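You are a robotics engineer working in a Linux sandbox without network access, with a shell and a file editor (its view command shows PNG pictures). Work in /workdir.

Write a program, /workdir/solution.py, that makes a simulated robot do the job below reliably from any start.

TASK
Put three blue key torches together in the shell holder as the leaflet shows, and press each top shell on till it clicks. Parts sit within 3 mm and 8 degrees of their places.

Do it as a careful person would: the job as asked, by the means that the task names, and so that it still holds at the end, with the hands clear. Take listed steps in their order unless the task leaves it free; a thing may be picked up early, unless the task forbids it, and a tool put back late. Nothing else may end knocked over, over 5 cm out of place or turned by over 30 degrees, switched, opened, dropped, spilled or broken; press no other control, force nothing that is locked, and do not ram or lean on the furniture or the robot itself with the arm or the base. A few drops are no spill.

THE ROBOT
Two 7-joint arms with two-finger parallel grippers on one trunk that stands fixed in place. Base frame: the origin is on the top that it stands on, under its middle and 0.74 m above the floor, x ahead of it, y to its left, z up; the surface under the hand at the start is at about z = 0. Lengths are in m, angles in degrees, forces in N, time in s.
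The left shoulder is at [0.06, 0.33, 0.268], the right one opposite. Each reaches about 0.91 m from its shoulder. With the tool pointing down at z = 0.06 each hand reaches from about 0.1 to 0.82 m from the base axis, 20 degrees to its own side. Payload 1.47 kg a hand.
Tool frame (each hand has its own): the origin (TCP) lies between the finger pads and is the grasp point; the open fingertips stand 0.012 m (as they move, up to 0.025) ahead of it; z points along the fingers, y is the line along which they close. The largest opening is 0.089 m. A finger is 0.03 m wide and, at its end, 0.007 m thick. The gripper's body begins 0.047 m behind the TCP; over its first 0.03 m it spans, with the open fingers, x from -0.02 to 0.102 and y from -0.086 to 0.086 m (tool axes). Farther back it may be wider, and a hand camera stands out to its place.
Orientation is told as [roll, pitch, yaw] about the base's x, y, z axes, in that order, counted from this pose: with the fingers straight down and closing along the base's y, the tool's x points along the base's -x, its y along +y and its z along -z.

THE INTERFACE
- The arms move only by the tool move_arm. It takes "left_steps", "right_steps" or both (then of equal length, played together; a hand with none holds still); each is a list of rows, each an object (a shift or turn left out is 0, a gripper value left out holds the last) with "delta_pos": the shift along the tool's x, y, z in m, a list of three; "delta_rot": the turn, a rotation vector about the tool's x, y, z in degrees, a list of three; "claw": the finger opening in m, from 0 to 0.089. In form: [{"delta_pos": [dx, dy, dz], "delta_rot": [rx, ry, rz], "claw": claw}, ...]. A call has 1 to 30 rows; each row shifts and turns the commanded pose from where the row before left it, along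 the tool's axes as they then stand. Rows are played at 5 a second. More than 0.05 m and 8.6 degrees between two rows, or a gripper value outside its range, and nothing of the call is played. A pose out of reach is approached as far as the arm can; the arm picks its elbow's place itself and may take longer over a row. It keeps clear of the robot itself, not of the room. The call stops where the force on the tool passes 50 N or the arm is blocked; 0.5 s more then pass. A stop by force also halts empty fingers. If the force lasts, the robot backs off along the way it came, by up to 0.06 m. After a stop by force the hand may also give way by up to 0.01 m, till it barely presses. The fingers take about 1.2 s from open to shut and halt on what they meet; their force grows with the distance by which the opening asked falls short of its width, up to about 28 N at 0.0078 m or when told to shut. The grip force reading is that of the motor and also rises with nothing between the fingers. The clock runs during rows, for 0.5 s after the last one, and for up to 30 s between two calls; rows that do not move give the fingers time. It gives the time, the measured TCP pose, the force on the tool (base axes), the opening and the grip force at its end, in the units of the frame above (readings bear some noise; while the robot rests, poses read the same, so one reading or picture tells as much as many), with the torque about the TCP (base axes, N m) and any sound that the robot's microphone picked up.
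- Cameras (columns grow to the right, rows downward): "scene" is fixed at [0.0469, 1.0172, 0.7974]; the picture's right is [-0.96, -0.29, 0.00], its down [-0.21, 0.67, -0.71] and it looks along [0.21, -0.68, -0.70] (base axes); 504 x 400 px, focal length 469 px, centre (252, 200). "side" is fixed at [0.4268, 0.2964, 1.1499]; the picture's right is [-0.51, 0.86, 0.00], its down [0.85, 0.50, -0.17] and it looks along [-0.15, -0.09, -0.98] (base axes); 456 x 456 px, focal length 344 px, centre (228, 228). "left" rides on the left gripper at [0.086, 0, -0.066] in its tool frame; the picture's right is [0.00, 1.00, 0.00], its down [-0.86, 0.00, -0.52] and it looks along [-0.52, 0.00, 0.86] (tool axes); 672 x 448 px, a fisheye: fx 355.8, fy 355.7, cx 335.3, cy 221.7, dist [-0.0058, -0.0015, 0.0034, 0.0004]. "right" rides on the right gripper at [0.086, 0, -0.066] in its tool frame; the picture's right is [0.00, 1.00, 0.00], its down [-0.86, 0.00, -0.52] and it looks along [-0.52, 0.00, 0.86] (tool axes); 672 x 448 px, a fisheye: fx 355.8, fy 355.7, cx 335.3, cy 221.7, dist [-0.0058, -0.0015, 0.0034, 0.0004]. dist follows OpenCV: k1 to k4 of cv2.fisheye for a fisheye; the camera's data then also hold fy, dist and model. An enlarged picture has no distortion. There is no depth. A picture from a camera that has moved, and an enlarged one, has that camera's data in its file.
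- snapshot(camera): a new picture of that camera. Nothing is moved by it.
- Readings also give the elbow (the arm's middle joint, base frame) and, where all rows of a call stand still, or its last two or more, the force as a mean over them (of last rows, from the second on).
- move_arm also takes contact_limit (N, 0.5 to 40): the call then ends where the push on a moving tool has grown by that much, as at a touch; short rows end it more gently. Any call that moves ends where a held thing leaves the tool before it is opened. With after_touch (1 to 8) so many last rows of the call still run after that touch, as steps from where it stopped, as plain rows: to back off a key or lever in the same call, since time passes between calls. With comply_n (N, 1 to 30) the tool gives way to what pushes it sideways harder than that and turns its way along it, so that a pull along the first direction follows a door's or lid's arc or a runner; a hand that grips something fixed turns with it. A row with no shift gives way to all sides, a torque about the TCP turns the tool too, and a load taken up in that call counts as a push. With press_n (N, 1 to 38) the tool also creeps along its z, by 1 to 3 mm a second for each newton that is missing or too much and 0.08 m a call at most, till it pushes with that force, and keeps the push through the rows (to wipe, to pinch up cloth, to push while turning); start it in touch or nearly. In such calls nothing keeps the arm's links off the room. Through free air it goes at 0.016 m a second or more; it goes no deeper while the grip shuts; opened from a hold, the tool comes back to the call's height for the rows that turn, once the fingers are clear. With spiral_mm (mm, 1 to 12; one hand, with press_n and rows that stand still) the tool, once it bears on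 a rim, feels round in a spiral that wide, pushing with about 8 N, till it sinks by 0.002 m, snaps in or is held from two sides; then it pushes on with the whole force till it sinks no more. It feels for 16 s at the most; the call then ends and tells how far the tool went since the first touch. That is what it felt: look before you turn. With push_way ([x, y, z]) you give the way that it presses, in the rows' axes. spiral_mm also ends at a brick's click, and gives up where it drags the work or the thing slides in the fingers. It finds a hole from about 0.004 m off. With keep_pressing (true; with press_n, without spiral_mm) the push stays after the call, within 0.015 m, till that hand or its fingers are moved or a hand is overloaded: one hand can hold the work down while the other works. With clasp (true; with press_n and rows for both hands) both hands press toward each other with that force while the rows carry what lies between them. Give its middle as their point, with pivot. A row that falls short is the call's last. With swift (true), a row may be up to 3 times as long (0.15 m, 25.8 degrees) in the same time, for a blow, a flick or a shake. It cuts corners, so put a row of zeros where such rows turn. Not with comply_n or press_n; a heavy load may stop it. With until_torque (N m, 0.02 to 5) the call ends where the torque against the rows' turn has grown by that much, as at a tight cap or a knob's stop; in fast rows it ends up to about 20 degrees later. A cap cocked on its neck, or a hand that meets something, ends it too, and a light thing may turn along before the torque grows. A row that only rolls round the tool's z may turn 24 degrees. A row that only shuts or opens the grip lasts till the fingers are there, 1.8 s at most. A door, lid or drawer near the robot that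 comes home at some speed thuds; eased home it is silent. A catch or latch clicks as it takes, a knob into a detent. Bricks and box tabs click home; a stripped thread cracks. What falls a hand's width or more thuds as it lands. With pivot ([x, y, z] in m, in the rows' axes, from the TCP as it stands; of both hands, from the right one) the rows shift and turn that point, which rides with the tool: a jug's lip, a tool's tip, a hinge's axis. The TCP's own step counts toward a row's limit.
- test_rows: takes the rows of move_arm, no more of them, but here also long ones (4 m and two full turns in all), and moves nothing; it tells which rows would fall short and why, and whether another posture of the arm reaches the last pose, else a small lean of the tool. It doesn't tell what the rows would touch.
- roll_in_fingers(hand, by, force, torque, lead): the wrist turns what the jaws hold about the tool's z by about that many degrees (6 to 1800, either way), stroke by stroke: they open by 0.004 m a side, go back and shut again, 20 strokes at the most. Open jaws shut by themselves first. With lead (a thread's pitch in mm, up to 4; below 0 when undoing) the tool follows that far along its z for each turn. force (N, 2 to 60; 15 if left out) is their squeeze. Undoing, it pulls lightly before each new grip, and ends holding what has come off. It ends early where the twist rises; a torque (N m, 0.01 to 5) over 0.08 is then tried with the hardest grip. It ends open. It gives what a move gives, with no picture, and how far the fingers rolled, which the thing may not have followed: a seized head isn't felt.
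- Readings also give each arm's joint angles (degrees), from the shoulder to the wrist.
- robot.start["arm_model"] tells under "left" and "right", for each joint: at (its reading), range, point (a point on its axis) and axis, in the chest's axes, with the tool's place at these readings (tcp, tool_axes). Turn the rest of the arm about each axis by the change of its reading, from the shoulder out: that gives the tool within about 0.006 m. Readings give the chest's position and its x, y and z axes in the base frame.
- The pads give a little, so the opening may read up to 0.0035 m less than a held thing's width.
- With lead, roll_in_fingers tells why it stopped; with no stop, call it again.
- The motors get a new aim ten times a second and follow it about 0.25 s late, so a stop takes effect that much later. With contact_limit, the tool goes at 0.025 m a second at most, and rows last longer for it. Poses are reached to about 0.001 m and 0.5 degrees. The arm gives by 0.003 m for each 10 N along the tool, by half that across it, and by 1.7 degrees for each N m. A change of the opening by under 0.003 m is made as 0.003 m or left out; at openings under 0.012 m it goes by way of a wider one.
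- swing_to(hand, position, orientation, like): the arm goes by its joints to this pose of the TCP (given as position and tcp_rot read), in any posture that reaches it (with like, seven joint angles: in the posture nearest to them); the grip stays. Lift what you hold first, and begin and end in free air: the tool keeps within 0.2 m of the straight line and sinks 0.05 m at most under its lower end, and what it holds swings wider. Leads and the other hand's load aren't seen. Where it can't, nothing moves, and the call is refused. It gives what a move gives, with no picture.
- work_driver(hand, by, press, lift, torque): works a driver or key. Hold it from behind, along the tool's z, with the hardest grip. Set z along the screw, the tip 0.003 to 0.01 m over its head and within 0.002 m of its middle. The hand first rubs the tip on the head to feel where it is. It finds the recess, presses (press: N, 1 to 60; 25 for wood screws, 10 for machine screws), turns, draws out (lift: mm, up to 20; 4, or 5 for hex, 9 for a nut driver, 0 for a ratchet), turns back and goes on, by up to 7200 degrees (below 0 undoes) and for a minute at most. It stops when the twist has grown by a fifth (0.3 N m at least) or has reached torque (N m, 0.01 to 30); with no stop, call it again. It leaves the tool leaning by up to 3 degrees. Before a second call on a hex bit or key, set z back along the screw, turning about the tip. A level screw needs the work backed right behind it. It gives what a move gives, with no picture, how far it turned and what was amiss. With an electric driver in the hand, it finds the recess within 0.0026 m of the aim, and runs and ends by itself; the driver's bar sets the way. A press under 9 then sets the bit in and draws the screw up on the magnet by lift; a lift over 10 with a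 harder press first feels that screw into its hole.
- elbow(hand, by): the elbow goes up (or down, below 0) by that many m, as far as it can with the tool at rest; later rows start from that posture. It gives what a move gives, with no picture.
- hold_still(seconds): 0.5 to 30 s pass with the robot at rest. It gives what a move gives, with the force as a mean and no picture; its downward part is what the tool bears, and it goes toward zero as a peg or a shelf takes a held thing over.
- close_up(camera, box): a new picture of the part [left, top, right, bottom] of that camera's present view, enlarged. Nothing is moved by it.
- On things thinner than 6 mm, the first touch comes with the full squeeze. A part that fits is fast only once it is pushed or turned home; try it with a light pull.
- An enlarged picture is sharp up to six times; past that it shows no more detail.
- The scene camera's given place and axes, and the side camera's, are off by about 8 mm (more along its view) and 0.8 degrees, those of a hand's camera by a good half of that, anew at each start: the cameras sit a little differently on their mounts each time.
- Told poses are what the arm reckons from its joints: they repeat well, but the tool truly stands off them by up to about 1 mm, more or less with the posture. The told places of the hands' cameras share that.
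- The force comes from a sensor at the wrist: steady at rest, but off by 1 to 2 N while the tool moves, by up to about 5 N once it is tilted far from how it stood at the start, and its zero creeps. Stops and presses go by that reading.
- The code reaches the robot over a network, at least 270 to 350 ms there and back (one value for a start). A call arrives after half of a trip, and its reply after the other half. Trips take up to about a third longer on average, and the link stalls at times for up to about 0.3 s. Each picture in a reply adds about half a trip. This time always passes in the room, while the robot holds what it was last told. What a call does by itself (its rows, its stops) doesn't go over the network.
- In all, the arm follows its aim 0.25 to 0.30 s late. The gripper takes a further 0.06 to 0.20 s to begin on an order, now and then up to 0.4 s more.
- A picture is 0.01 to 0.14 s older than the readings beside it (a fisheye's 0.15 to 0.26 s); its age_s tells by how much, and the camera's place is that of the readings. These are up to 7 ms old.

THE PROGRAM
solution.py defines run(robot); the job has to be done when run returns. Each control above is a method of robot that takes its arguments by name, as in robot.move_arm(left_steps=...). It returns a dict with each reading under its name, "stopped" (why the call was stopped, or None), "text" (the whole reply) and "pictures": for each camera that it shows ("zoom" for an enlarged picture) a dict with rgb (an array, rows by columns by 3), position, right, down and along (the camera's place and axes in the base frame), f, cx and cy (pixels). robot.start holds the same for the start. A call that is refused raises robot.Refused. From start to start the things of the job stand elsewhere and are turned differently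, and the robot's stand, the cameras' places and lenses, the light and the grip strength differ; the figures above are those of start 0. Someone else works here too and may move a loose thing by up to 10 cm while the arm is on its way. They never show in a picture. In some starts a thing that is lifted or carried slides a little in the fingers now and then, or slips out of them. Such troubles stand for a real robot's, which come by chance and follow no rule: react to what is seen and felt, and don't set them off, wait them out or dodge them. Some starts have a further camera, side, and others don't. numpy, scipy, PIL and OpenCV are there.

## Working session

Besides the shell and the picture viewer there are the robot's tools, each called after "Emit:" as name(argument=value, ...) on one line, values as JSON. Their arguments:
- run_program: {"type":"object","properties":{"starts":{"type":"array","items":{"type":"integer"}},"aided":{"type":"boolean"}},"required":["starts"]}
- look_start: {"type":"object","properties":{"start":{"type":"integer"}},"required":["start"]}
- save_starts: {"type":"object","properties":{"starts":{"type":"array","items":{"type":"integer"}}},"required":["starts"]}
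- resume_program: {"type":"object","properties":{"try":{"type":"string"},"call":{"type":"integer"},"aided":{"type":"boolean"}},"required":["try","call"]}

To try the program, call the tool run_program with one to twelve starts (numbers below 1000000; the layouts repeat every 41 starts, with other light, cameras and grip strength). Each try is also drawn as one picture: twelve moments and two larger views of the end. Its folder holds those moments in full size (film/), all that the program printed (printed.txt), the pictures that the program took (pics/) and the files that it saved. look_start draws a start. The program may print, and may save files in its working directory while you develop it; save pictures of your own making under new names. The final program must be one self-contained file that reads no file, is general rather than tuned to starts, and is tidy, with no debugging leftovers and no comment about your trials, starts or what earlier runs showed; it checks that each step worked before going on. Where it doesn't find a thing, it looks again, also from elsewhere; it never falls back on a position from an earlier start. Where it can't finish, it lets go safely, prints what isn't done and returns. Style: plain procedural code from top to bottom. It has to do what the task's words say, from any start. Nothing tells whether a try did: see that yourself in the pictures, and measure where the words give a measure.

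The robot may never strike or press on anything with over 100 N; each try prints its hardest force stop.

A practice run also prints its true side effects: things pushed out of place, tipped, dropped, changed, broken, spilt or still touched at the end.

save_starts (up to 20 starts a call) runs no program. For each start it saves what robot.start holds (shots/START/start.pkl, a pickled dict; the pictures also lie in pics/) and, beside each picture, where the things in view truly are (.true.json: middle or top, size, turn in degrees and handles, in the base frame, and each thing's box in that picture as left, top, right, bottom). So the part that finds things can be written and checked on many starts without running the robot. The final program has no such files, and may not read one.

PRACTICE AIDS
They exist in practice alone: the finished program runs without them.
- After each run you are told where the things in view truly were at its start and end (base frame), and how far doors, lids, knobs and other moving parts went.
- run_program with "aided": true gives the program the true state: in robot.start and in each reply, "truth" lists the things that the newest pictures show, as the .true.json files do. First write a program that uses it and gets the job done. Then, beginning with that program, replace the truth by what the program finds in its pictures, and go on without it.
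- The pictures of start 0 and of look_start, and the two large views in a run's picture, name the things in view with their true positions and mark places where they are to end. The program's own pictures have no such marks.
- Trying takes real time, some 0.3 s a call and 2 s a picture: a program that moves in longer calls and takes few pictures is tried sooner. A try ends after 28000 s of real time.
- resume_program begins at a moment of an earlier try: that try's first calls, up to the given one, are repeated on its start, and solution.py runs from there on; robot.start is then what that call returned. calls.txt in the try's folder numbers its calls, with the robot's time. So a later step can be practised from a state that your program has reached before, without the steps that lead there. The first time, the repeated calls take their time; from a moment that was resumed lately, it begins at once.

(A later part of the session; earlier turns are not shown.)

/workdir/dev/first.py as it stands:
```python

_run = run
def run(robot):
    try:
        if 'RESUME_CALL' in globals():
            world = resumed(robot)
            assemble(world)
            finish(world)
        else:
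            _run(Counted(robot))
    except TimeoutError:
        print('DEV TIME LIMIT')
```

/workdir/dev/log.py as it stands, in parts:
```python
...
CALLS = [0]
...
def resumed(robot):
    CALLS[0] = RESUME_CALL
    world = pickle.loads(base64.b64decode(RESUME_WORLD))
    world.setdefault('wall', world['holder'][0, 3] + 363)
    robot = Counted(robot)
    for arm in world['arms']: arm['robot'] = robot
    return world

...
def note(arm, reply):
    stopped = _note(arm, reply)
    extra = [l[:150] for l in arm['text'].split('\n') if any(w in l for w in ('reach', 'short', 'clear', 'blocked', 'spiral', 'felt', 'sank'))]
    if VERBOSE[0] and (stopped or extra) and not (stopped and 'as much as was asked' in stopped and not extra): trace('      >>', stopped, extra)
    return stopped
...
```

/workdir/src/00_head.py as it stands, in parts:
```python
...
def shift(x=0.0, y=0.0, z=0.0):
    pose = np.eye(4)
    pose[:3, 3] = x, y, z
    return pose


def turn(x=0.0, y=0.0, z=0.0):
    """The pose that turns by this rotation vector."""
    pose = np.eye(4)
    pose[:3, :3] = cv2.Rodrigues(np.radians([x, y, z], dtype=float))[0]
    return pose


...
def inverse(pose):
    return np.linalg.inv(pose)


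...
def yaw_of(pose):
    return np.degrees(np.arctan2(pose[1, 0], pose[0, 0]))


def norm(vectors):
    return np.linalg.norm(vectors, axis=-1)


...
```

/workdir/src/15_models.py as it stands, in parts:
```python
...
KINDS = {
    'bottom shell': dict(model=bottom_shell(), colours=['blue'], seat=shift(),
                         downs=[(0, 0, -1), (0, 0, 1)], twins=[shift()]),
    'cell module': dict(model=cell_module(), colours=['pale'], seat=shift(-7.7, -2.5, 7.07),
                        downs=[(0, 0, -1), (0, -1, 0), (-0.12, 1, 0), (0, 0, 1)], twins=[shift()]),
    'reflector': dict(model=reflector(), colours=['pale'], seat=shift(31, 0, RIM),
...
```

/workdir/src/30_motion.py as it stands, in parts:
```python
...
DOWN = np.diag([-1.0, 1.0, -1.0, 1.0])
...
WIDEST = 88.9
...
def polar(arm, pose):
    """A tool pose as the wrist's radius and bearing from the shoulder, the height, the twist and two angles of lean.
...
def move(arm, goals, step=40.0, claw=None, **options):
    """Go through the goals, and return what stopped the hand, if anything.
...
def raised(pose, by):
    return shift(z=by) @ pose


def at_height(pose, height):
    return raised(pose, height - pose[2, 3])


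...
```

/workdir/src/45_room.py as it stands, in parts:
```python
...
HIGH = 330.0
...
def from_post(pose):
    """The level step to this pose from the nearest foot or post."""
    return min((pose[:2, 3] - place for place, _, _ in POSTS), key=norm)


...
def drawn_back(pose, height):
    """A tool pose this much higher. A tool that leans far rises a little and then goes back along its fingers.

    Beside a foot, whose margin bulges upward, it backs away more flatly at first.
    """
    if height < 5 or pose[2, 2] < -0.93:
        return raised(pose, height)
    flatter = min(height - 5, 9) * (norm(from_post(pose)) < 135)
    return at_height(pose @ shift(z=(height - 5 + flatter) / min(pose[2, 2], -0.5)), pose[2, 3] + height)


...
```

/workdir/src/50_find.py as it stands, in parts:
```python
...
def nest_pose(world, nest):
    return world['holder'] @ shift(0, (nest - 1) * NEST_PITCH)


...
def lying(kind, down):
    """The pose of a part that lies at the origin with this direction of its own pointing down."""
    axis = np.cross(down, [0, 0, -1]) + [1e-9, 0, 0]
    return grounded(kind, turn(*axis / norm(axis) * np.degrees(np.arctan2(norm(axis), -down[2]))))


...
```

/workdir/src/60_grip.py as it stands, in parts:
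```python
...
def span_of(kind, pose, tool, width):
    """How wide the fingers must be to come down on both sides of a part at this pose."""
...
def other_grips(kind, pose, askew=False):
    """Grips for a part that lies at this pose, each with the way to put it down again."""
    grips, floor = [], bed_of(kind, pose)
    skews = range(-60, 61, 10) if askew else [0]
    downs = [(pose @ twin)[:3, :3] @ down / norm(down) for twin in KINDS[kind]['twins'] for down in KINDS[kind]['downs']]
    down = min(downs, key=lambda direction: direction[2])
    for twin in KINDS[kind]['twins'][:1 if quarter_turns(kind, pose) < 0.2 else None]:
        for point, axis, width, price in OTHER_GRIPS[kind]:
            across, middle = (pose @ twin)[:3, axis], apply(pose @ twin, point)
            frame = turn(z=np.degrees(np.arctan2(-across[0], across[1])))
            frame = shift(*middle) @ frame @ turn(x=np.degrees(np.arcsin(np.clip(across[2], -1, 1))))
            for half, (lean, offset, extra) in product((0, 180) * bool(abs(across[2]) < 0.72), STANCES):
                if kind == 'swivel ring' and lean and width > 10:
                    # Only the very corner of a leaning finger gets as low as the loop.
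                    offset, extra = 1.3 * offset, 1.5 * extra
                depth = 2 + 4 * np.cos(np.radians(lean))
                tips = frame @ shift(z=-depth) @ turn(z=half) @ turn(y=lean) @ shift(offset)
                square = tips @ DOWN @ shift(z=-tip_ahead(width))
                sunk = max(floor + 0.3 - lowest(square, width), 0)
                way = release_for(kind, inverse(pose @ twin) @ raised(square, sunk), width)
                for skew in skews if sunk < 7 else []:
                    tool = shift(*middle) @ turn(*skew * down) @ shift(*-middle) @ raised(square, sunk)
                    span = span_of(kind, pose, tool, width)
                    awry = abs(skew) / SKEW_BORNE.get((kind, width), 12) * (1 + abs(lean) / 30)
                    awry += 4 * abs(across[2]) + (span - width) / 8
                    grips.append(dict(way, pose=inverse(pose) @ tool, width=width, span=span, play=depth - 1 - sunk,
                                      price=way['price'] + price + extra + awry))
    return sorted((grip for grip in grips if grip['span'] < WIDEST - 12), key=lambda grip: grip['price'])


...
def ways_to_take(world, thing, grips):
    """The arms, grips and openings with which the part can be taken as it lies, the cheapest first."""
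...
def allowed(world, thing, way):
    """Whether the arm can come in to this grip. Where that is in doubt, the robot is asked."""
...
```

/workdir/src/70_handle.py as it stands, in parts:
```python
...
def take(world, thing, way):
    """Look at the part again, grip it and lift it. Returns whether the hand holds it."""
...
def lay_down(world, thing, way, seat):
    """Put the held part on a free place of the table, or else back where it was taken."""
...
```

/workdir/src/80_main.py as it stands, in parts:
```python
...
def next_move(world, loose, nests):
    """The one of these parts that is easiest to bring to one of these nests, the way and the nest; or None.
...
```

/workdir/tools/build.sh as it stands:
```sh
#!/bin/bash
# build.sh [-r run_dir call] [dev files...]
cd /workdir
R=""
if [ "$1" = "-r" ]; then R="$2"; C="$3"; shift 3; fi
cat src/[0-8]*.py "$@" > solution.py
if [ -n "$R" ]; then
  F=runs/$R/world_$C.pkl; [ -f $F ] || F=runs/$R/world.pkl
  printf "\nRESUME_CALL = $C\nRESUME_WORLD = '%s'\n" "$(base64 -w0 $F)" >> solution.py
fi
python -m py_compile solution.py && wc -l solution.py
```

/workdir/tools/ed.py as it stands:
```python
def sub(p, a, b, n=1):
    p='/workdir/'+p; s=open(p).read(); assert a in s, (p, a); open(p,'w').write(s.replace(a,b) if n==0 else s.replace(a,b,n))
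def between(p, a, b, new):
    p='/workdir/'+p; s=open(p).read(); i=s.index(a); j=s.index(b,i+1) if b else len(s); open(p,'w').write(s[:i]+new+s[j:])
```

View /workdir/v/m.png

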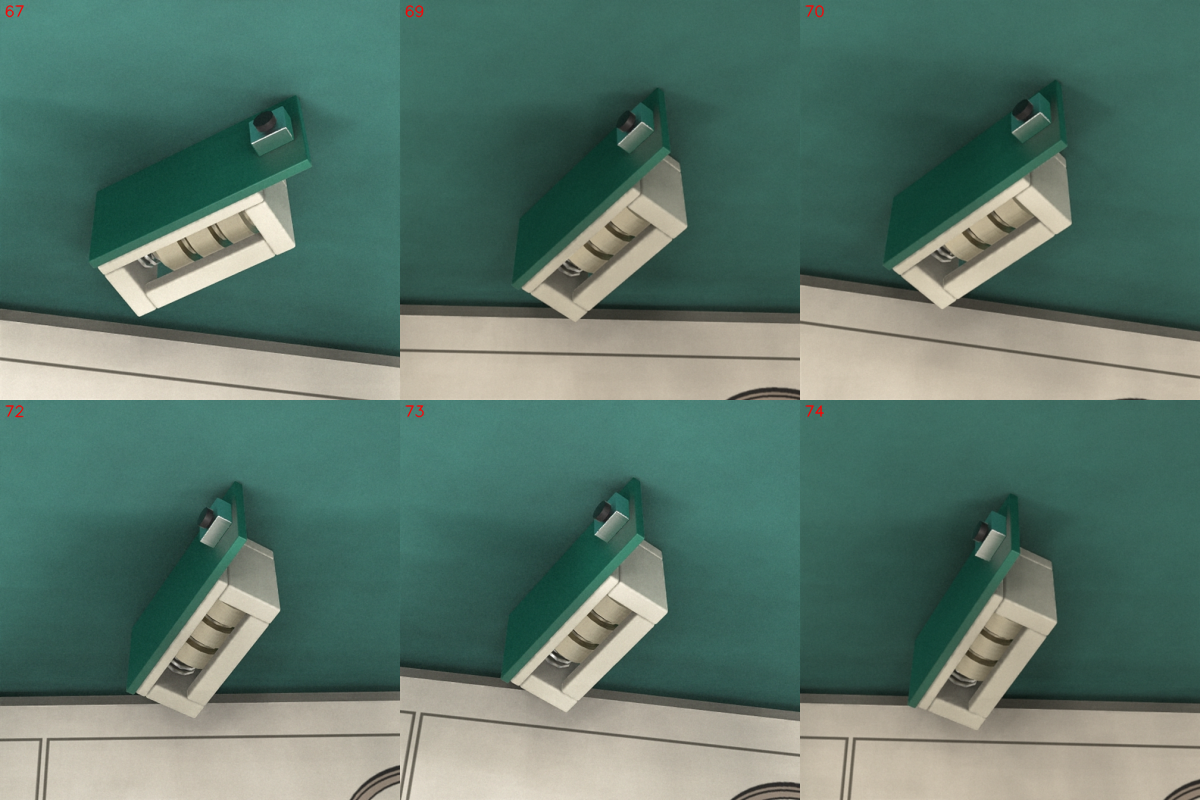

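```bash
cd /workdir; python - <<'E'
exec(open('tools/ed.py').read())
sub('src/45_room.py',"""    if height < 5 or pose[2, 2] < -0.93:
        return raised(pose, height)
    flatter = min(height - 5, 9) * (norm(from_post(pose)) < 135)
    return at_height(pose @ shift(z=(height - 5 + flatter) / min(pose[2, 2], -0.5)), pose[2, 3] + height)
""","""    if height < 0 or pose[2, 2] < -0.93:
        return raised(pose, height)
    back = height + min(height, 9) if norm(from_post(pose)) < 135 else max(height - 5, 0)
    return at_height(pose @ shift(z=back / min(pose[2, 2], -0.5)), pose[2, 3] + height)
""")
sub('src/45_room.py',"Beside a foot, whose margin bulges upward, it backs away more flatly at first.","Beside a foot, whose margin bulges upward, it backs away at once, and more flatly.")
sub('src/60_grip.py',"""                for skew in skews if sunk < 7 else []:
""","""                least = span_of(kind, pose, raised(square, sunk), width) - 1.5
                for skew in skews if sunk < 7 else []:
""")
sub('src/60_grip.py',"""                    grips.append(dict(way, pose=inverse(pose) @ tool, width=width, span=span, play=depth - 1 - sunk,
                                      price=way['price'] + price + extra + awry))
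""","""                    # A part that is narrower askew would turn the wrong way.
                    if least < span < WIDEST - 12:
                        grips.append(dict(way, pose=inverse(pose) @ tool, width=width, span=span, play=depth - 1 - sunk,
                                          price=way['price'] + price + extra + awry))
""")
sub('src/60_grip.py',"return sorted((grip for grip in grips if grip['span'] < WIDEST - 12), key=lambda grip: grip['price'])","return sorted(grips, key=lambda grip: grip['price'])")
E
cat > /tmp/g.py <<'E'
exec(open('/workdir/tools/vis.py').read())
for kind in KINDS:
    pose=lying(kind,KINDS[kind]['downs'][0])
    gs=other_grips(kind,pose,True)
    for w in sorted({g['width'] for g in gs}):
        o={}
        for g in gs:
            t=pose@g['pose']
            if g['width']==w and t[2,2]<-0.98:
                a=int(round(((yaw_of(t@DOWN)+90)%180-90)/10)*10); o.setdefault(a,round(float(g['span'])))
        print(kind,w,sorted(o.items()))
E
python /tmp/g.py
cat > /tmp/c.py <<'E'

def run(robot):
    world = resumed(robot)
    for arm in world['arms']:
        note(arm, robot.start); arm['aim'] = arm['pose']; arm['parked'] = False
        move(arm, [at_height(arm['pose'], HIGH + 10)], claw=WIDEST)
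    rng = np.random.default_rng(5)
    LOG2 = open('cover.txt', 'w')
    real = min(world['things'], key=lambda t: norm(t['pose'][:2, 3] - [28, 247]))
    for n in range(16):
        kind = 'button'
        thing = dict(kind=kind, pose=shift(*rng.uniform(-2.5, 2.5, 2)) @ real['pose'] @ turn(z=rng.uniform(-8, 8)))
        w2 = dict(world, things=[thing])
        c0, t0 = CALLS[0], time.process_time()
        ways = ways_to_take(w2, thing, other_grips(kind, thing['pose'], True))
        found = next((w for w in ways[:60] if allowed(w2, thing, w)), None)
        LOG2.write('%s at %s yaw %d: ways %d calls %d cpu %.0f -> %s\n' % (kind[:4], thing['pose'][:2, 3].round(1), yaw_of(thing['pose']), len(ways), CALLS[0] - c0, time.process_time() - t0,
            found and (found['arm']['hand'], polar(found['arm'], thing['pose'] @ found['pose']).round().astype(int).tolist(), found['width'], float(round(found['price'], 1)))))
        LOG2.flush()
    thing, way, nest = next_move(world, [real], [0])
    if take(world, thing, way):
        lay_down(world, thing, way, nest_pose(world, nest) @ KINDS[kind]['seat'])
E
tools/build.sh -r 086_start135 79 dev/log.py /tmp/c.py
```

```text
bottom shell 32.7 [(-50, 76), (-40, 51), (-30, 41), (-20, 38), (-10, 36), (0, 33), (10, 40), (20, 38), (30, 41), (40, 69)]
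bottom shell 44.4 [(-60, 76), (-50, 60), (-40, 59), (-30, 56), (-20, 53), (-10, 49), (0, 44), (10, 49), (20, 53), (30, 61), (40, 59), (50, 75)]
cell module 13.9 [(-60, 47), (-50, 46), (-40, 43), (-30, 26), (-20, 23), (-10, 19), (0, 14), (10, 19), (20, 23), (30, 27), (40, 30), (50, 32), (60, 35)]
cell module 32 [(-90, 42), (-80, 43), (-70, 42), (80, 41)]
reflector 21.7 []
reflector 27.8 [(-60, 43), (-50, 41), (-40, 39), (-30, 28), (-20, 31), (-10, 28), (0, 28), (10, 28), (20, 31), (30, 28), (40, 39), (50, 41), (60, 43)]
button 11.9 [(-60, 14), (-50, 13), (-40, 13), (-30, 13), (-20, 13), (-10, 13), (0, 12), (10, 13), (20, 13), (30, 13), (40, 13), (50, 13), (60, 14)]
button 13.1 [(-90, 13), (-80, 13), (-70, 13), (-60, 14), (-50, 15), (-40, 15), (-30, 15), (30, 15), (40, 15), (50, 15), (60, 14), (70, 13), (80, 13)]
swivel ring 8.5 [(-60, 70), (-50, 59), (-40, 48), (-30, 36), (-20, 23), (-10, 11), (0, 8), (10, 11), (20, 23), (30, 36), (40, 48), (50, 59), (60, 70)]
swivel ring 29.8 [(-60, 41), (-50, 30), (-40, 34), (-30, 30), (-20, 30), (-10, 30), (0, 30), (10, 30), (20, 30), (30, 30), (40, 34), (50, 30), (60, 41)]
swivel ring 46.1 [(-80, 47), (-70, 46), (-60, 46), (-50, 46), (-40, 46), (-30, 46), (30, 46), (40, 46), (50, 46), (60, 46), (70, 46), (80, 47), (90, 47)]
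top shell 32.7 [(-50, 76), (-40, 51), (-30, 41), (-20, 38), (-10, 36), (0, 33), (10, 40), (20, 38), (30, 41), (40, 70)]
top shell 44.4 [(-60, 76), (-50, 60), (-40, 60), (-30, 56), (-20, 53), (-10, 49), (0, 44), (10, 49), (20, 53), (30, 61), (40, 59), (50, 75)]
2036 solution.py
```

Emit:
run_program(starts=[135])

```text
start 135: the program ran to its end; ended at 69 s after 42 calls; force stops 0; side effects: none; picture: runs/090_start135/film.png
truly, at the start (base frame, m): bottom shell middle [0.292, 0.316, 0.01], turned -19.0 degrees; cell module middle [0.383, 0.472, 0.009], turned 39.0 degrees; lamp reflector middle [0.093, 0.001, 0.011], turned 86.0 degrees; large button middle [0.453, 0.059, 0.004], turned 74.0 degrees; swivel ring middle [0.276, -0.064, 0.013], turned -1.0 degrees; bottom shell middle [0.288, 0.452, 0.01], turned -66.0 degrees; cell module middle [0.209, 0.559, 0.009], turned -120.0 degrees; lamp reflector middle [0.173, 0.181, 0.012], turned -108.0 degrees; large button middle [0.203, 0.39, 0.004], turned -164.0 degrees; swivel ring middle [0.275, -0.12, 0.013], turned -1.0 degrees; bottom shell middle [0.412, 0.531, 0.01], turned -3.0 degrees; cell module middle [0.438, 0.233, 0.009], turned -135.0 degrees; lamp reflector middle [0.148, -0.038, 0.012], turned 24.0 degrees; swivel ring middle [0.274, -0.176, 0.013], turned -1.0 degrees; top shell middle [0.155, -0.194, 0.008], turned -109.0 degrees; top shell middle [0.458, -0.199, 0.008], turned 175.0 degrees
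truly, at the end (base frame, m): bottom shell middle [0.292, 0.316, 0.01], turned -19.0 degrees; cell module middle [0.383, 0.472, 0.009], turned 39.0 degrees; lamp reflector middle [0.093, 0.001, 0.011], turned 86.0 degrees; large button middle [0.453, 0.059, 0.004], turned 74.0 degrees; swivel ring middle [0.276, -0.064, 0.013], turned -1.0 degrees; bottom shell middle [0.288, 0.452, 0.01], turned -66.0 degrees; cell module middle [0.209, 0.559, 0.009], turned -120.0 degrees; lamp reflector middle [0.173, 0.181, 0.012], turned -108.0 degrees; large button middle [0.203, 0.39, 0.004], turned -164.0 degrees; swivel ring middle [0.275, -0.12, 0.013], turned -1.0 degrees; bottom shell middle [0.412, 0.531, 0.01], turned -3.0 degrees; cell module middle [0.438, 0.233, 0.009], turned -135.0 degrees; lamp reflector middle [0.148, -0.038, 0.012], turned 24.0 degrees; large button middle [0.19, 0.12, 0.004], turned 109.0 degrees; swivel ring middle [0.274, -0.176, 0.013], turned -1.0 degrees; top shell middle [0.155, -0.194, 0.008], turned -109.0 degrees
```

```bash
cd /workdir; cat runs/090_start135/cover.txt; tail -16 runs/090_start135/log.txt | cut -c1-200
```

```text
butt at [ 29.5 248.3] yaw 92: ways 17 calls 5 cpu 1 -> ('left', [213, -108, 30, 181, 0, -30], 11.9, 13.5)
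butt at [ 26.9 244.5] yaw 90: ways 16 calls 1 cpu 1 -> ('left', [218, -110, 30, 180, 0, -30], 11.9, 9.6)
butt at [ 27.5 244.5] yaw 85: ways 18 calls 1 cpu 1 -> ('left', [217, -107, 29, 182, 0, -30], 11.9, 8.9)
butt at [ 30.5 247.5] yaw 88: ways 19 calls 1 cpu 1 -> ('left', [213, -105, 30, 183, 0, -30], 11.9, 12.0)
butt at [ 27.6 249.1] yaw 98: ways 17 calls 1 cpu 1 -> ('left', [212, -105, 30, 184, 0, -30], 11.9, 14.7)
butt at [ 29.7 246.2] yaw 92: ways 17 calls 1 cpu 1 -> ('left', [215, -108, 30, 181, 0, -30], 11.9, 11.8)
butt at [ 28.8 244.6] yaw 93: ways 18 calls 1 cpu 1 -> ('left', [213, -96, 29, 189, 0, -30], 11.9, 10.2)
butt at [ 26.8 248.7] yaw 85: ways 14 calls 1 cpu 1 -> ('left', [214, -107, 29, 183, 0, -30], 11.9, 11.9)
butt at [ 28.9 248.6] yaw 88: ways 16 calls 1 cpu 1 -> ('left', [213, -105, 30, 183, 0, -30], 11.9, 12.5)
butt at [ 29.9 248.6] yaw 84: ways 15 calls 1 cpu 1 -> ('left', [213, -107, 29, 182, 0, -30], 11.9, 12.3)
butt at [ 29.  244.3] yaw 92: ways 16 calls 1 cpu 1 -> ('left', [213, -96, 29, 189, 0, -30], 11.9, 10.0)
butt at [ 27.6 245.3] yaw 89: ways 16 calls 1 cpu 1 -> ('left', [214, -99, 29, 188, 0, -30], 11.9, 10.1)
butt at [ 29.5 245.9] yaw 86: ways 16 calls 1 cpu 1 -> ('left', [214, -100, 29, 187, 0, -30], 11.9, 10.4)
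butt at [ 29.  246.5] yaw 97: ways 15 calls 1 cpu 1 -> ('left', [213, -100, 30, 187, 0, -30], 11.9, 12.7)
butt at [ 26.6 245.9] yaw 97: ways 15 calls 3 cpu 1 -> ('left', [216, -106, 30, 183, 0, -30], 11.9, 11.9)
butt at [ 28.  246.8] yaw 88: ways 18 calls 1 cpu 1 -> ('left', [213, -99, 29, 188, 0, -30], 11.9, 10.9)
   asked left [213.61 -98.54  29.5  188.25   0.29 -30.  ] 11.9 17.94 10.07 every row is in reach
   asked left [213.62 -99.73  29.5  186.62   0.29 -30.  ] 11.9 17.94 10.36 every row is in reach
   asked left [212.75 -99.67  29.5  186.96   0.29 -29.95] 11.9 18.69 12.73 every row is in reach
   asked left [210.07 -94.37  29.5  191.67   0.29 -30.  ] 11.9 17.94 10.83 left hand would fall short: row 27 (row 27: the arm would meet the robot's body; short by 0.008 m and 0.0 degrees; no clear p
   asked left [234.14 -93.16  29.43 190.45   0.3  -36.  ] 11.9 17.94 10.91 left hand would fall short: row 27 (row 27: the arm would meet the robot's body; short by 0.003 m and 0.0 degrees; no clear p
   asked left [ 215.92 -106.1    29.5   183.41    0.28  -29.9 ] 11.9 25.14 11.93 every row is in reach
   asked left [212.52 -99.35  29.5  187.63   0.29 -30.  ] 11.9 17.94 10.91 every row is in reach
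   asked left [ 215.19 -108.65   29.5   181.16    0.27  -29.9 ] 11.9 25.14 11.97 every row is in reach
[0]   look button left [ 27.24 244.95   0.54  -0.04   0.23  92.29] moved [-1.79  0.8   0.87 -0.16  0.16 -0.29] [0.81, 0.81, 0.81, 0.42]
    lower 5 [-1.41 -5.95  5.21] [-0.16 -0.09 -0.04] [-0.3  0.1 -0.4] 25.2
    lower -9 [-1.31 -3.15 -0.79] [-0.16 -0.09 -0.04] [-0.1  0.3  0.3] 25.2
  gripped -0.4 13.2 [-0.19  0.1  -0.29] [ 0.29 -0.35 -0.59]
    lower 5 [ 0.32 -0.52  5.17] [ 0.05  0.01 -0.09] [-0.2  0.3 -0.1] 13.2
    lower -6 [ 0.22 -0.62 -0.03] [ 0.1  -0.09  0.  ] [-0.4  0.4  0.3] 13.2
  laid button [190.   119.     0.55  -0.2   -0.14 109.84]
  opened 18.1 [-0.14  0.45  0.07]
```

```bash
cd /workdir; tools/build.sh dev/log.py dev/first.py
```

```text
2023 solution.py
```

Emit:
run_program(starts=[26,27,28,29,30,137,138,139,140,141,142])

```text
start 26: the program ran to its end; ended at 1264 s after 605 calls; force stops 0; side effects: none; picture: runs/091_start26/film.png
truly, at the start (base frame, m): bottom shell middle [0.308, 0.351, 0.01], turned 168.0 degrees; cell module middle [0.213, 0.227, 0.009], turned -137.0 degrees; lamp reflector middle [0.487, -0.261, 0.012], turned 65.0 degrees; large button middle [0.239, 0.167, 0.004], turned -173.0 degrees; swivel ring middle [0.268, -0.029, 0.013], turned 0.0 degrees; bottom shell middle [0.423, 0.436, 0.01], turned -27.0 degrees; cell module middle [0.184, 0.336, 0.009], turned 104.0 degrees; lamp reflector middle [0.494, 0.048, 0.012], turned -148.0 degrees; large button middle [0.146, 0.252, 0.004], turned -36.0 degrees; swivel ring middle [0.268, -0.085, 0.013], turned 0.0 degrees; bottom shell middle [0.151, 0.488, 0.01], turned 118.0 degrees; cell module middle [0.472, 0.341, 0.009], turned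 27.0 degrees; lamp reflector middle [0.2, 0.051, 0.012], turned 138.0 degrees; large button middle [0.473, 0.177, 0.004], turned -19.0 degrees; swivel ring middle [0.268, -0.141, 0.013], turned 0.0 degrees; top shell middle [0.447, -0.028, 0.008], turned 8.0 degrees
truly, at the end (base frame, m): bottom shell middle [0.385, 0.093, 0.018], turned 0.0 degrees; cell module middle [0.377, 0.247, 0.024], turned 1.0 degrees; lamp reflector middle [0.416, 0.09, 0.024], turned 1.0 degrees; large button middle [0.392, 0.265, 0.024], turned -37.0 degrees; swivel ring middle [0.323, 0.091, 0.024], turned 1.0 degrees; bottom shell middle [0.385, 0.173, 0.018], turned 0.0 degrees; cell module middle [0.377, 0.168, 0.024], turned 0.0 degrees; lamp reflector middle [0.415, 0.249, 0.024], turned 2.0 degrees; swivel ring middle [0.324, 0.172, 0.024], turned 0.0 degrees; bottom shell middle [0.385, 0.252, 0.018], turned 1.0 degrees; cell module middle [0.377, 0.088, 0.024], turned 0.0 degrees; lamp reflector middle [0.415, 0.17, 0.024], turned 1.0 degrees; large button middle [0.393, 0.187, 0.024], turned -38.0 degrees; swivel ring middle [0.324, 0.251, 0.024], turned -1.0 degrees; top shell middle [0.385, 0.173, 0.032], turned 0.0 degrees; top shell middle [0.385, 0.252, 0.032], turned 1.0 degrees

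start 27: the program ran to its end; ended at 1411 s after 648 calls; force stops 0; side effects: none; picture: runs/091_start27/film.png
truly, at the start (base frame, m): bottom shell middle [0.374, 0.272, 0.01], turned 147.0 degrees; cell module middle [0.175, 0.049, 0.009], turned 110.0 degrees; lamp reflector middle [0.144, -0.018, 0.012], turned -66.0 degrees; large button middle [0.366, 0.145, 0.004], turned 178.0 degrees; swivel ring middle [0.207, -0.227, 0.013], turned 3.0 degrees; bottom shell middle [0.095, 0.105, 0.01], turned -146.0 degrees; cell module middle [0.287, 0.206, 0.009], turned 58.0 degrees; lamp reflector middle [0.371, -0.485, 0.012], turned 7.0 degrees; large button middle [0.409, 0.128, 0.004], turned -159.0 degrees; swivel ring middle [0.21, -0.283, 0.013], turned 3.0 degrees; bottom shell middle [0.228, 0.406, 0.01], turned -14.0 degrees; cell module middle [0.209, 0.311, 0.009], turned -153.0 degrees; lamp reflector middle [0.159, -0.124, 0.012], turned 17.0 degrees; large button middle [0.097, 0.021, 0.004], turned -110.0 degrees; swivel ring middle [0.214, -0.339, 0.013], turned 3.0 degrees; top shell middle [0.363, -0.388, 0.008], turned -163.0 degrees
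truly, at the end (base frame, m): bottom shell middle [0.335, -0.107, 0.018], turned 1.0 degrees; cell module middle [0.327, -0.033, 0.024], turned 0.0 degrees; lamp reflector middle [0.366, -0.11, 0.024], turned 1.0 degrees; swivel ring middle [0.273, 0.051, 0.024], turned 2.0 degrees; bottom shell middle [0.335, -0.027, 0.018], turned 0.0 degrees; cell module middle [0.327, -0.113, 0.024], turned 1.0 degrees; lamp reflector middle [0.364, 0.05, 0.024], turned 0.0 degrees; large button middle [0.342, -0.015, 0.024], turned -38.0 degrees; swivel ring middle [0.273, -0.029, 0.024], turned 1.0 degrees; bottom shell middle [0.334, 0.053, 0.018], turned 0.0 degrees; cell module middle [0.326, 0.048, 0.024], turned -1.0 degrees; lamp reflector middle [0.365, -0.03, 0.024], turned 1.0 degrees; large button middle [0.342, 0.066, 0.024], turned -38.0 degrees; swivel ring middle [0.274, -0.109, 0.024], turned 1.0 degrees; top shell middle [0.335, -0.107, 0.032], turned 1.0 degrees; top shell middle [0.334, 0.053, 0.032], turned 0.0 degrees

start 28: the program ran to its end; ended at 1543 s after 710 calls; force stops 0; side effects: none; picture: runs/091_start28/film.png
truly, at the start (base frame, m): bottom shell middle [0.122, 0.151, 0.01], turned 155.0 degrees; cell module middle [0.508, 0.367, 0.009], turned 80.0 degrees; lamp reflector middle [0.162, -0.187, 0.011], turned -167.0 degrees; large button middle [0.222, 0.409, 0.004], turned 141.0 degrees; swivel ring middle [0.238, -0.099, 0.013], turned 0.0 degrees; bottom shell middle [0.375, 0.338, 0.01], turned 3.0 degrees; cell module middle [0.067, 0.446, 0.009], turned 14.0 degrees; lamp reflector middle [0.167, 0.027, 0.012], turned 42.0 degrees; large button middle [0.426, 0.272, 0.004], turned 180.0 degrees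; swivel ring middle [0.238, -0.155, 0.013], turned 0.0 degrees; bottom shell middle [0.231, 0.546, 0.01], turned 104.0 degrees; cell module middle [0.261, 0.364, 0.009], turned 47.0 degrees; lamp reflector middle [0.388, -0.076, 0.012], turned -27.0 degrees; large button middle [0.066, 0.238, 0.004], turned 158.0 degrees; swivel ring middle [0.237, -0.211, 0.013], turned 0.0 degrees; top shell middle [0.474, -0.168, 0.008], turned 169.0 degrees
truly, at the end (base frame, m): bottom shell middle [0.335, 0.202, 0.018], turned 1.0 degrees; cell module middle [0.326, 0.037, 0.024], turned 1.0 degrees; lamp reflector middle [0.366, 0.039, 0.024], turned 0.0 degrees; large button middle [0.343, 0.135, 0.024], turned -40.0 degrees; swivel ring middle [0.274, 0.12, 0.024], turned 1.0 degrees; bottom shell middle [0.334, 0.042, 0.018], turned 0.0 degrees; lamp reflector middle [0.366, 0.119, 0.024], turned 2.0 degrees; large button middle [0.342, 0.055, 0.024], turned -39.0 degrees; swivel ring middle [0.273, 0.201, 0.024], turned 0.0 degrees; bottom shell middle [0.335, 0.122, 0.018], turned 1.0 degrees; cell module middle [0.328, 0.116, 0.024], turned 1.0 degrees; lamp reflector middle [0.366, 0.199, 0.024], turned 1.0 degrees; large button middle [0.342, 0.215, 0.024], turned -38.0 degrees; swivel ring middle [0.274, 0.041, 0.024], turned 0.0 degrees; top shell middle [0.335, 0.122, 0.032], turned 1.0 degrees; top shell middle [0.334, 0.042, 0.032], turned 0.0 degrees

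start 29: the program ran to its end; ended at 1493 s after 673 calls; force stops 0; side effects: none; picture: runs/091_start29/film.png
truly, at the start (base frame, m): bottom shell middle [0.207, 0.242, 0.01], turned -23.0 degrees; cell module middle [0.215, 0.125, 0.009], turned -65.0 degrees; lamp reflector middle [0.359, -0.272, 0.012], turned 37.0 degrees; large button middle [0.153, 0.076, 0.004], turned 15.0 degrees; swivel ring middle [0.288, -0.032, 0.013], turned -5.0 degrees; bottom shell middle [0.405, 0.606, 0.01], turned 110.0 degrees; cell module middle [0.544, 0.519, 0.009], turned -41.0 degrees; lamp reflector middle [0.458, 0.11, 0.011], turned -2.0 degrees; large button middle [0.22, 0.371, 0.004], turned 56.0 degrees; swivel ring middle [0.283, -0.087, 0.013], turned -5.0 degrees; bottom shell middle [0.396, 0.432, 0.01], turned 77.0 degrees; cell module middle [0.111, 0.252, 0.009], turned -167.0 degrees; lamp reflector middle [0.212, -0.155, 0.012], turned 178.0 degrees; large button middle [0.152, 0.466, 0.004], turned 73.0 degrees; swivel ring middle [0.279, -0.143, 0.013], turned -5.0 degrees; top shell middle [0.449, 0.004, 0.008], turned -164.0 degrees
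truly, at the end (base frame, m): bottom shell middle [0.384, 0.253, 0.018], turned 0.0 degrees; cell module middle [0.376, 0.247, 0.024], turned -1.0 degrees; lamp reflector middle [0.416, 0.17, 0.024], turned 0.0 degrees; large button middle [0.392, 0.266, 0.024], turned -38.0 degrees; swivel ring middle [0.323, 0.091, 0.024], turned 0.0 degrees; bottom shell middle [0.385, 0.093, 0.018], turned 1.0 degrees; cell module middle [0.377, 0.087, 0.024], turned 1.0 degrees; lamp reflector middle [0.415, 0.09, 0.024], turned 0.0 degrees; large button middle [0.393, 0.185, 0.024], turned -38.0 degrees; swivel ring middle [0.324, 0.169, 0.024], turned 2.0 degrees; bottom shell middle [0.385, 0.172, 0.018], turned 1.0 degrees; cell module middle [0.378, 0.167, 0.024], turned 1.0 degrees; lamp reflector middle [0.415, 0.25, 0.024], turned 0.0 degrees; swivel ring middle [0.324, 0.252, 0.024], turned 0.0 degrees; top shell middle [0.385, 0.093, 0.032], turned 1.0 degrees; top shell middle [0.384, 0.253, 0.032], turned 0.0 degrees

start 30: the program ran to its end; ended at 1317 s after 630 calls; force stops 0; side effects: none; picture: runs/091_start30/film.png
truly, at the start (base frame, m): bottom shell middle [0.454, 0.394, 0.01], turned -53.0 degrees; cell module middle [0.37, 0.346, 0.009], turned 131.0 degrees; lamp reflector middle [0.343, -0.014, 0.012], turned -117.0 degrees; large button middle [0.294, 0.337, 0.004], turned -91.0 degrees; swivel ring middle [0.218, 0.002, 0.013], turned -5.0 degrees; bottom shell middle [0.35, 0.505, 0.01], turned -22.0 degrees; cell module middle [0.125, 0.454, 0.009], turned 73.0 degrees; lamp reflector middle [0.436, -0.14, 0.012], turned 42.0 degrees; large button middle [0.176, 0.287, 0.004], turned 117.0 degrees; swivel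 ring middle [0.213, -0.054, 0.013], turned -5.0 degrees; bottom shell middle [0.554, 0.544, 0.01], turned 12.0 degrees; cell module middle [0.358, 0.415, 0.009], turned -67.0 degrees; lamp reflector middle [0.624, -0.087, 0.011], turned -79.0 degrees; large button middle [0.182, 0.186, 0.004], turned 40.0 degrees; swivel ring middle [0.207, -0.11, 0.013], turned -5.0 degrees; top shell middle [0.473, -0.029, 0.008], turned 62.0 degrees
truly, at the end (base frame, m): bottom shell middle [0.385, 0.172, 0.018], turned 1.0 degrees; cell module middle [0.378, 0.086, 0.024], turned 0.0 degrees; lamp reflector middle [0.415, 0.249, 0.024], turned 2.0 degrees; swivel ring middle [0.324, 0.091, 0.024], turned 0.0 degrees; bottom shell middle [0.385, 0.092, 0.018], turned 0.0 degrees; lamp reflector middle [0.415, 0.169, 0.024], turned 1.0 degrees; large button middle [0.393, 0.185, 0.024], turned -39.0 degrees; swivel ring middle [0.324, 0.17, 0.024], turned 1.0 degrees; bottom shell middle [0.385, 0.252, 0.018], turned 1.0 degrees; cell module middle [0.377, 0.166, 0.024], turned 2.0 degrees; lamp reflector middle [0.416, 0.089, 0.024], turned 0.0 degrees; large button middle [0.393, 0.265, 0.024], turned -40.0 degrees; swivel ring middle [0.325, 0.25, 0.024], turned 1.0 degrees; top shell middle [0.385, 0.092, 0.032], turned 0.0 degrees; top shell middle [0.385, 0.172, 0.032], turned 1.0 degrees; top shell middle [0.385, 0.252, 0.032], turned 1.0 degrees

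start 137: the program ran to its end; ended at 1382 s after 631 calls; force stops 0; side effects: none; picture: runs/091_start137/film.png
truly, at the start (base frame, m): bottom shell middle [0.157, 0.232, 0.01], turned 114.0 degrees; cell module middle [0.182, 0.06, 0.009], turned 114.0 degrees; lamp reflector middle [0.211, -0.085, 0.012], turned 77.0 degrees; large button middle [0.453, 0.411, 0.004], turned -168.0 degrees; swivel ring middle [0.263, -0.145, 0.013], turned 10.0 degrees; bottom shell middle [0.534, 0.382, 0.01], turned -65.0 degrees; cell module middle [0.36, 0.275, 0.009], turned 164.0 degrees; lamp reflector middle [0.484, 0.024, 0.012], turned -9.0 degrees; large button middle [0.221, 0.268, 0.004], turned -144.0 degrees; swivel ring middle [0.273, -0.2, 0.013], turned 10.0 degrees; bottom shell middle [0.355, 0.385, 0.01], turned 35.0 degrees; cell module middle [0.498, 0.137, 0.009], turned -105.0 degrees; lamp reflector middle [0.272, -0.077, 0.012], turned -5.0 degrees; large button middle [0.254, 0.159, 0.004], turned 174.0 degrees; swivel ring middle [0.282, -0.255, 0.013], turned 10.0 degrees; top shell middle [0.465, -0.114, 0.008], turned -145.0 degrees
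truly, at the end (base frame, m): bottom shell middle [0.383, 0.154, 0.018], turned 1.0 degrees; cell module middle [0.376, 0.148, 0.024], turned 0.0 degrees; lamp reflector middle [0.414, 0.151, 0.024], turned 1.0 degrees; large button middle [0.393, 0.085, 0.024], turned -35.0 degrees; swivel ring middle [0.324, -0.01, 0.024], turned 2.0 degrees; bottom shell middle [0.385, 0.072, 0.018], turned 1.0 degrees; cell module middle [0.377, -0.012, 0.024], turned 1.0 degrees; lamp reflector middle [0.415, -0.01, 0.024], turned 0.0 degrees; large button middle [0.391, 0.167, 0.024], turned -39.0 degrees; swivel ring middle [0.324, 0.07, 0.024], turned 2.0 degrees; bottom shell middle [0.385, -0.007, 0.018], turned 1.0 degrees; cell module middle [0.377, 0.066, 0.024], turned 1.0 degrees; lamp reflector middle [0.416, 0.07, 0.024], turned 1.0 degrees; swivel ring middle [0.322, 0.151, 0.024], turned 2.0 degrees; top shell middle [0.383, 0.154, 0.032], turned 1.0 degrees; top shell middle [0.385, 0.072, 0.032], turned 1.0 degrees

start 138: the program ran to its end; ended at 1196 s after 551 calls; force stops 0; side effects: none; picture: runs/091_start138/film.png
truly, at the start (base frame, m): bottom shell middle [0.448, 0.164, 0.01], turned 74.0 degrees; cell module middle [0.214, -0.105, 0.009], turned -53.0 degrees; lamp reflector middle [0.103, -0.019, 0.012], turned -41.0 degrees; large button middle [0.247, -0.039, 0.004], turned -178.0 degrees; swivel ring middle [0.268, -0.232, 0.013], turned -4.0 degrees; bottom shell middle [0.448, 0.372, 0.01], turned 59.0 degrees; cell module middle [0.306, 0.38, 0.009], turned -113.0 degrees; lamp reflector middle [0.244, 0.03, 0.012], turned -144.0 degrees; large button middle [0.169, 0.211, 0.004], turned 91.0 degrees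; swivel ring middle [0.264, -0.288, 0.013], turned -4.0 degrees; bottom shell middle [0.334, 0.183, 0.01], turned -171.0 degrees; cell module middle [0.258, 0.263, 0.009], turned -15.0 degrees; lamp reflector middle [0.153, -0.088, 0.012], turned 31.0 degrees; large button middle [0.148, 0.107, 0.004], turned 145.0 degrees; swivel ring middle [0.261, -0.344, 0.013], turned -4.0 degrees; top shell middle [0.409, -0.239, 0.008], turned -4.0 degrees
truly, at the end (base frame, m): bottom shell middle [0.385, -0.028, 0.018], turned 1.0 degrees; cell module middle [0.376, 0.047, 0.024], turned 0.0 degrees; lamp reflector middle [0.415, -0.03, 0.024], turned 0.0 degrees; large button middle [0.391, 0.066, 0.024], turned -40.0 degrees; swivel ring middle [0.323, 0.052, 0.024], turned -4.0 degrees; bottom shell middle [0.384, 0.053, 0.018], turned 0.0 degrees; cell module middle [0.377, -0.113, 0.024], turned 1.0 degrees; lamp reflector middle [0.416, -0.111, 0.024], turned 1.0 degrees; large button middle [0.392, -0.015, 0.024], turned -38.0 degrees; swivel ring middle [0.325, -0.11, 0.024], turned 1.0 degrees; bottom shell middle [0.385, -0.108, 0.018], turned 1.0 degrees; cell module middle [0.377, -0.034, 0.024], turned 1.0 degrees; lamp reflector middle [0.415, 0.05, 0.024], turned -1.0 degrees; large button middle [0.393, -0.095, 0.024], turned -37.0 degrees; swivel ring middle [0.324, -0.031, 0.024], turned 1.0 degrees; top shell middle [0.384, 0.053, 0.032], turned 0.0 degrees

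start 139: the program ran to its end; ended at 1265 s after 583 calls; force stops 0; side effects: none; picture: runs/091_start139/film.png
truly, at the start (base frame, m): bottom shell middle [0.488, 0.081, 0.01], turned -83.0 degrees; cell module middle [0.531, 0.455, 0.009], turned 113.0 degrees; lamp reflector middle [0.471, -0.092, 0.012], turned 110.0 degrees; large button middle [0.211, 0.123, 0.004], turned -72.0 degrees; swivel ring middle [0.244, -0.077, 0.013], turned 0.0 degrees; bottom shell middle [0.366, 0.324, 0.01], turned 162.0 degrees; cell module middle [0.29, 0.567, 0.009], turned 63.0 degrees; lamp reflector middle [0.35, -0.19, 0.012], turned 104.0 degrees; large button middle [0.345, 0.461, 0.004], turned 101.0 degrees; swivel ring middle [0.245, -0.133, 0.013], turned 0.0 degrees; bottom shell middle [0.271, 0.453, 0.01], turned 161.0 degrees; cell module middle [0.415, 0.412, 0.009], turned -57.0 degrees; lamp reflector middle [0.303, -0.312, 0.012], turned -115.0 degrees; large button middle [0.244, 0.299, 0.004], turned -106.0 degrees; swivel ring middle [0.245, -0.189, 0.013], turned 0.0 degrees; top shell middle [0.179, 0.054, 0.008], turned 149.0 degrees
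truly, at the end (base frame, m): bottom shell middle [0.384, 0.203, 0.018], turned 1.0 degrees; lamp reflector middle [0.415, 0.039, 0.024], turned 3.0 degrees; large button middle [0.392, 0.216, 0.024], turned -38.0 degrees; swivel ring middle [0.323, 0.039, 0.024], turned 1.0 degrees; bottom shell middle [0.385, 0.042, 0.018], turned 1.0 degrees; cell module middle [0.376, 0.197, 0.024], turned 1.0 degrees; lamp reflector middle [0.414, 0.121, 0.024], turned -1.0 degrees; large button middle [0.392, 0.055, 0.024], turned -37.0 degrees; swivel ring middle [0.323, 0.122, 0.024], turned 1.0 degrees; bottom shell middle [0.384, 0.124, 0.018], turned 0.0 degrees; cell module middle [0.377, 0.036, 0.024], turned 1.0 degrees; lamp reflector middle [0.415, 0.201, 0.024], turned 0.0 degrees; large button middle [0.392, 0.137, 0.024], turned -37.0 degrees; swivel ring middle [0.324, 0.199, 0.024], turned 2.0 degrees; top shell middle [0.384, 0.124, 0.032], turned 0.0 degrees; top shell middle [0.384, 0.203, 0.032], turned 1.0 degrees

start 140: the program ran to its end; ended at 1259 s after 601 calls; force stops 0; side effects: none; picture: runs/091_start140/film.png
truly, at the start (base frame, m): bottom shell middle [0.302, 0.388, 0.01], turned -26.0 degrees; cell module middle [0.113, 0.451, 0.009], turned 39.0 degrees; lamp reflector middle [0.252, 0.226, 0.012], turned -51.0 degrees; large button middle [0.421, 0.404, 0.004], turned -108.0 degrees; swivel ring middle [0.234, -0.035, 0.013], turned -17.0 degrees; bottom shell middle [0.146, 0.576, 0.01], turned 10.0 degrees; cell module middle [0.187, 0.38, 0.009], turned -50.0 degrees; lamp reflector middle [0.209, 0.205, 0.012], turned 144.0 degrees; large button middle [0.463, 0.166, 0.004], turned 72.0 degrees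; swivel ring middle [0.217, -0.089, 0.013], turned -17.0 degrees; bottom shell middle [0.51, 0.442, 0.01], turned -3.0 degrees; cell module middle [0.403, 0.533, 0.009], turned 88.0 degrees; lamp reflector middle [0.369, -0.09, 0.012], turned -100.0 degrees; large button middle [0.184, 0.25, 0.004], turned -109.0 degrees; swivel ring middle [0.201, -0.142, 0.013], turned -17.0 degrees; top shell middle [0.443, 0.002, 0.008], turned 59.0 degrees
truly, at the end (base frame, m): bottom shell middle [0.384, 0.093, 0.018], turned 1.0 degrees; cell module middle [0.376, 0.167, 0.024], turned 1.0 degrees; lamp reflector middle [0.415, 0.17, 0.024], turned -1.0 degrees; large button middle [0.392, 0.106, 0.024], turned -40.0 degrees; swivel ring middle [0.323, 0.17, 0.024], turned 1.0 degrees; bottom shell middle [0.384, 0.253, 0.018], turned 1.0 degrees; cell module middle [0.376, 0.247, 0.024], turned 0.0 degrees; lamp reflector middle [0.415, 0.09, 0.024], turned 1.0 degrees; large button middle [0.392, 0.186, 0.024], turned -39.0 degrees; swivel ring middle [0.323, 0.089, 0.024], turned 2.0 degrees; bottom shell middle [0.384, 0.173, 0.018], turned 1.0 degrees; cell module middle [0.376, 0.087, 0.024], turned 0.0 degrees; lamp reflector middle [0.414, 0.251, 0.024], turned 2.0 degrees; large button middle [0.391, 0.266, 0.024], turned -38.0 degrees; swivel ring middle [0.323, 0.249, 0.024], turned 2.0 degrees; top shell middle [0.384, 0.173, 0.032], turned 1.0 degrees

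start 141: the program ran to its end; ended at 1290 s after 600 calls; force stops 0; side effects: none; picture: runs/091_start141/film.png
truly, at the start (base frame, m): bottom shell middle [0.18, 0.075, 0.01], turned 70.0 degrees; cell module middle [0.607, 0.347, 0.009], turned -17.0 degrees; lamp reflector middle [0.546, -0.381, 0.012], turned -65.0 degrees; large button middle [0.48, 0.15, 0.004], turned -152.0 degrees; swivel ring middle [0.199, -0.216, 0.013], turned 16.0 degrees; bottom shell middle [0.383, 0.307, 0.01], turned -15.0 degrees; cell module middle [0.271, 0.197, 0.009], turned -100.0 degrees; lamp reflector middle [0.474, -0.271, 0.012], turned -57.0 degrees; large button middle [0.176, -0.094, 0.004], turned 125.0 degrees; swivel ring middle [0.215, -0.269, 0.013], turned 16.0 degrees; bottom shell middle [0.313, 0.451, 0.01], turned -64.0 degrees; cell module middle [0.505, 0.276, 0.009], turned -55.0 degrees; lamp reflector middle [0.226, -0.016, 0.012], turned -81.0 degrees; large button middle [0.329, 0.173, 0.004], turned 167.0 degrees; swivel ring middle [0.231, -0.323, 0.013], turned 16.0 degrees; top shell middle [0.461, -0.161, 0.008], turned -11.0 degrees
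truly, at the end (base frame, m): bottom shell middle [0.385, -0.057, 0.018], turned 0.0 degrees; cell module middle [0.376, 0.018, 0.024], turned 2.0 degrees; lamp reflector middle [0.415, 0.021, 0.024], turned -1.0 degrees; large button middle [0.392, 0.037, 0.024], turned -40.0 degrees; swivel ring middle [0.323, 0.022, 0.024], turned 1.0 degrees; bottom shell middle [0.384, 0.024, 0.018], turned 0.0 degrees; cell module middle [0.377, 0.096, 0.024], turned 1.0 degrees; lamp reflector middle [0.415, 0.099, 0.024], turned 1.0 degrees; large button middle [0.392, 0.115, 0.024], turned -38.0 degrees; swivel ring middle [0.324, -0.059, 0.024], turned 1.0 degrees; bottom shell middle [0.385, 0.102, 0.018], turned 1.0 degrees; cell module middle [0.377, -0.062, 0.024], turned 0.0 degrees; lamp reflector middle [0.416, -0.06, 0.024], turned 0.0 degrees; swivel ring middle [0.324, 0.099, 0.024], turned 1.0 degrees; top shell middle [0.384, 0.024, 0.032], turned 0.0 degrees; top shell middle [0.385, 0.102, 0.032], turned 1.0 degrees

start 142: the program ran to its end; ended at 1493 s after 700 calls; force stops 0; side effects: none; picture: runs/091_start142/film.png
truly, at the start (base frame, m): bottom shell middle [0.193, 0.25, 0.01], turned 98.0 degrees; cell module middle [0.154, 0.375, 0.009], turned 86.0 degrees; lamp reflector middle [0.43, -0.133, 0.012], turned 103.0 degrees; large button middle [0.206, 0.06, 0.004], turned -31.0 degrees; swivel ring middle [0.27, -0.037, 0.013], turned 3.0 degrees; bottom shell middle [0.314, 0.466, 0.01], turned -110.0 degrees; cell module middle [0.122, 0.498, 0.009], turned 167.0 degrees; lamp reflector middle [0.109, 0.079, 0.012], turned -93.0 degrees; large button middle [0.338, 0.34, 0.004], turned -171.0 degrees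; swivel ring middle [0.272, -0.093, 0.013], turned 3.0 degrees; bottom shell middle [0.413, 0.396, 0.01], turned -115.0 degrees; cell module middle [0.213, 0.41, 0.009], turned -38.0 degrees; lamp reflector middle [0.311, -0.301, 0.012], turned 138.0 degrees; large button middle [0.544, 0.459, 0.004], turned 143.0 degrees; swivel ring middle [0.275, -0.149, 0.013], turned 3.0 degrees; top shell middle [0.191, 0.14, 0.008], turned 93.0 degrees
truly, at the end (base frame, m): bottom shell middle [0.384, 0.253, 0.018], turned 0.0 degrees; cell module middle [0.377, 0.168, 0.024], turned 1.0 degrees; lamp reflector middle [0.415, 0.25, 0.024], turned 2.0 degrees; large button middle [0.392, 0.266, 0.024], turned -37.0 degrees; swivel ring middle [0.324, 0.17, 0.024], turned 3.0 degrees; bottom shell middle [0.384, 0.173, 0.018], turned 1.0 degrees; cell module middle [0.377, 0.087, 0.024], turned 1.0 degrees; lamp reflector middle [0.416, 0.09, 0.024], turned 1.0 degrees; large button middle [0.392, 0.186, 0.024], turned -38.0 degrees; swivel ring middle [0.324, 0.09, 0.024], turned 1.0 degrees; bottom shell middle [0.384, 0.093, 0.018], turned 1.0 degrees; cell module middle [0.377, 0.247, 0.024], turned 1.0 degrees; lamp reflector middle [0.415, 0.17, 0.024], turned 1.0 degrees; large button middle [0.392, 0.106, 0.024], turned 142.0 degrees; swivel ring middle [0.324, 0.251, 0.024], turned 0.0 degrees; top shell middle [0.384, 0.093, 0.032], turned 1.0 degrees
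```

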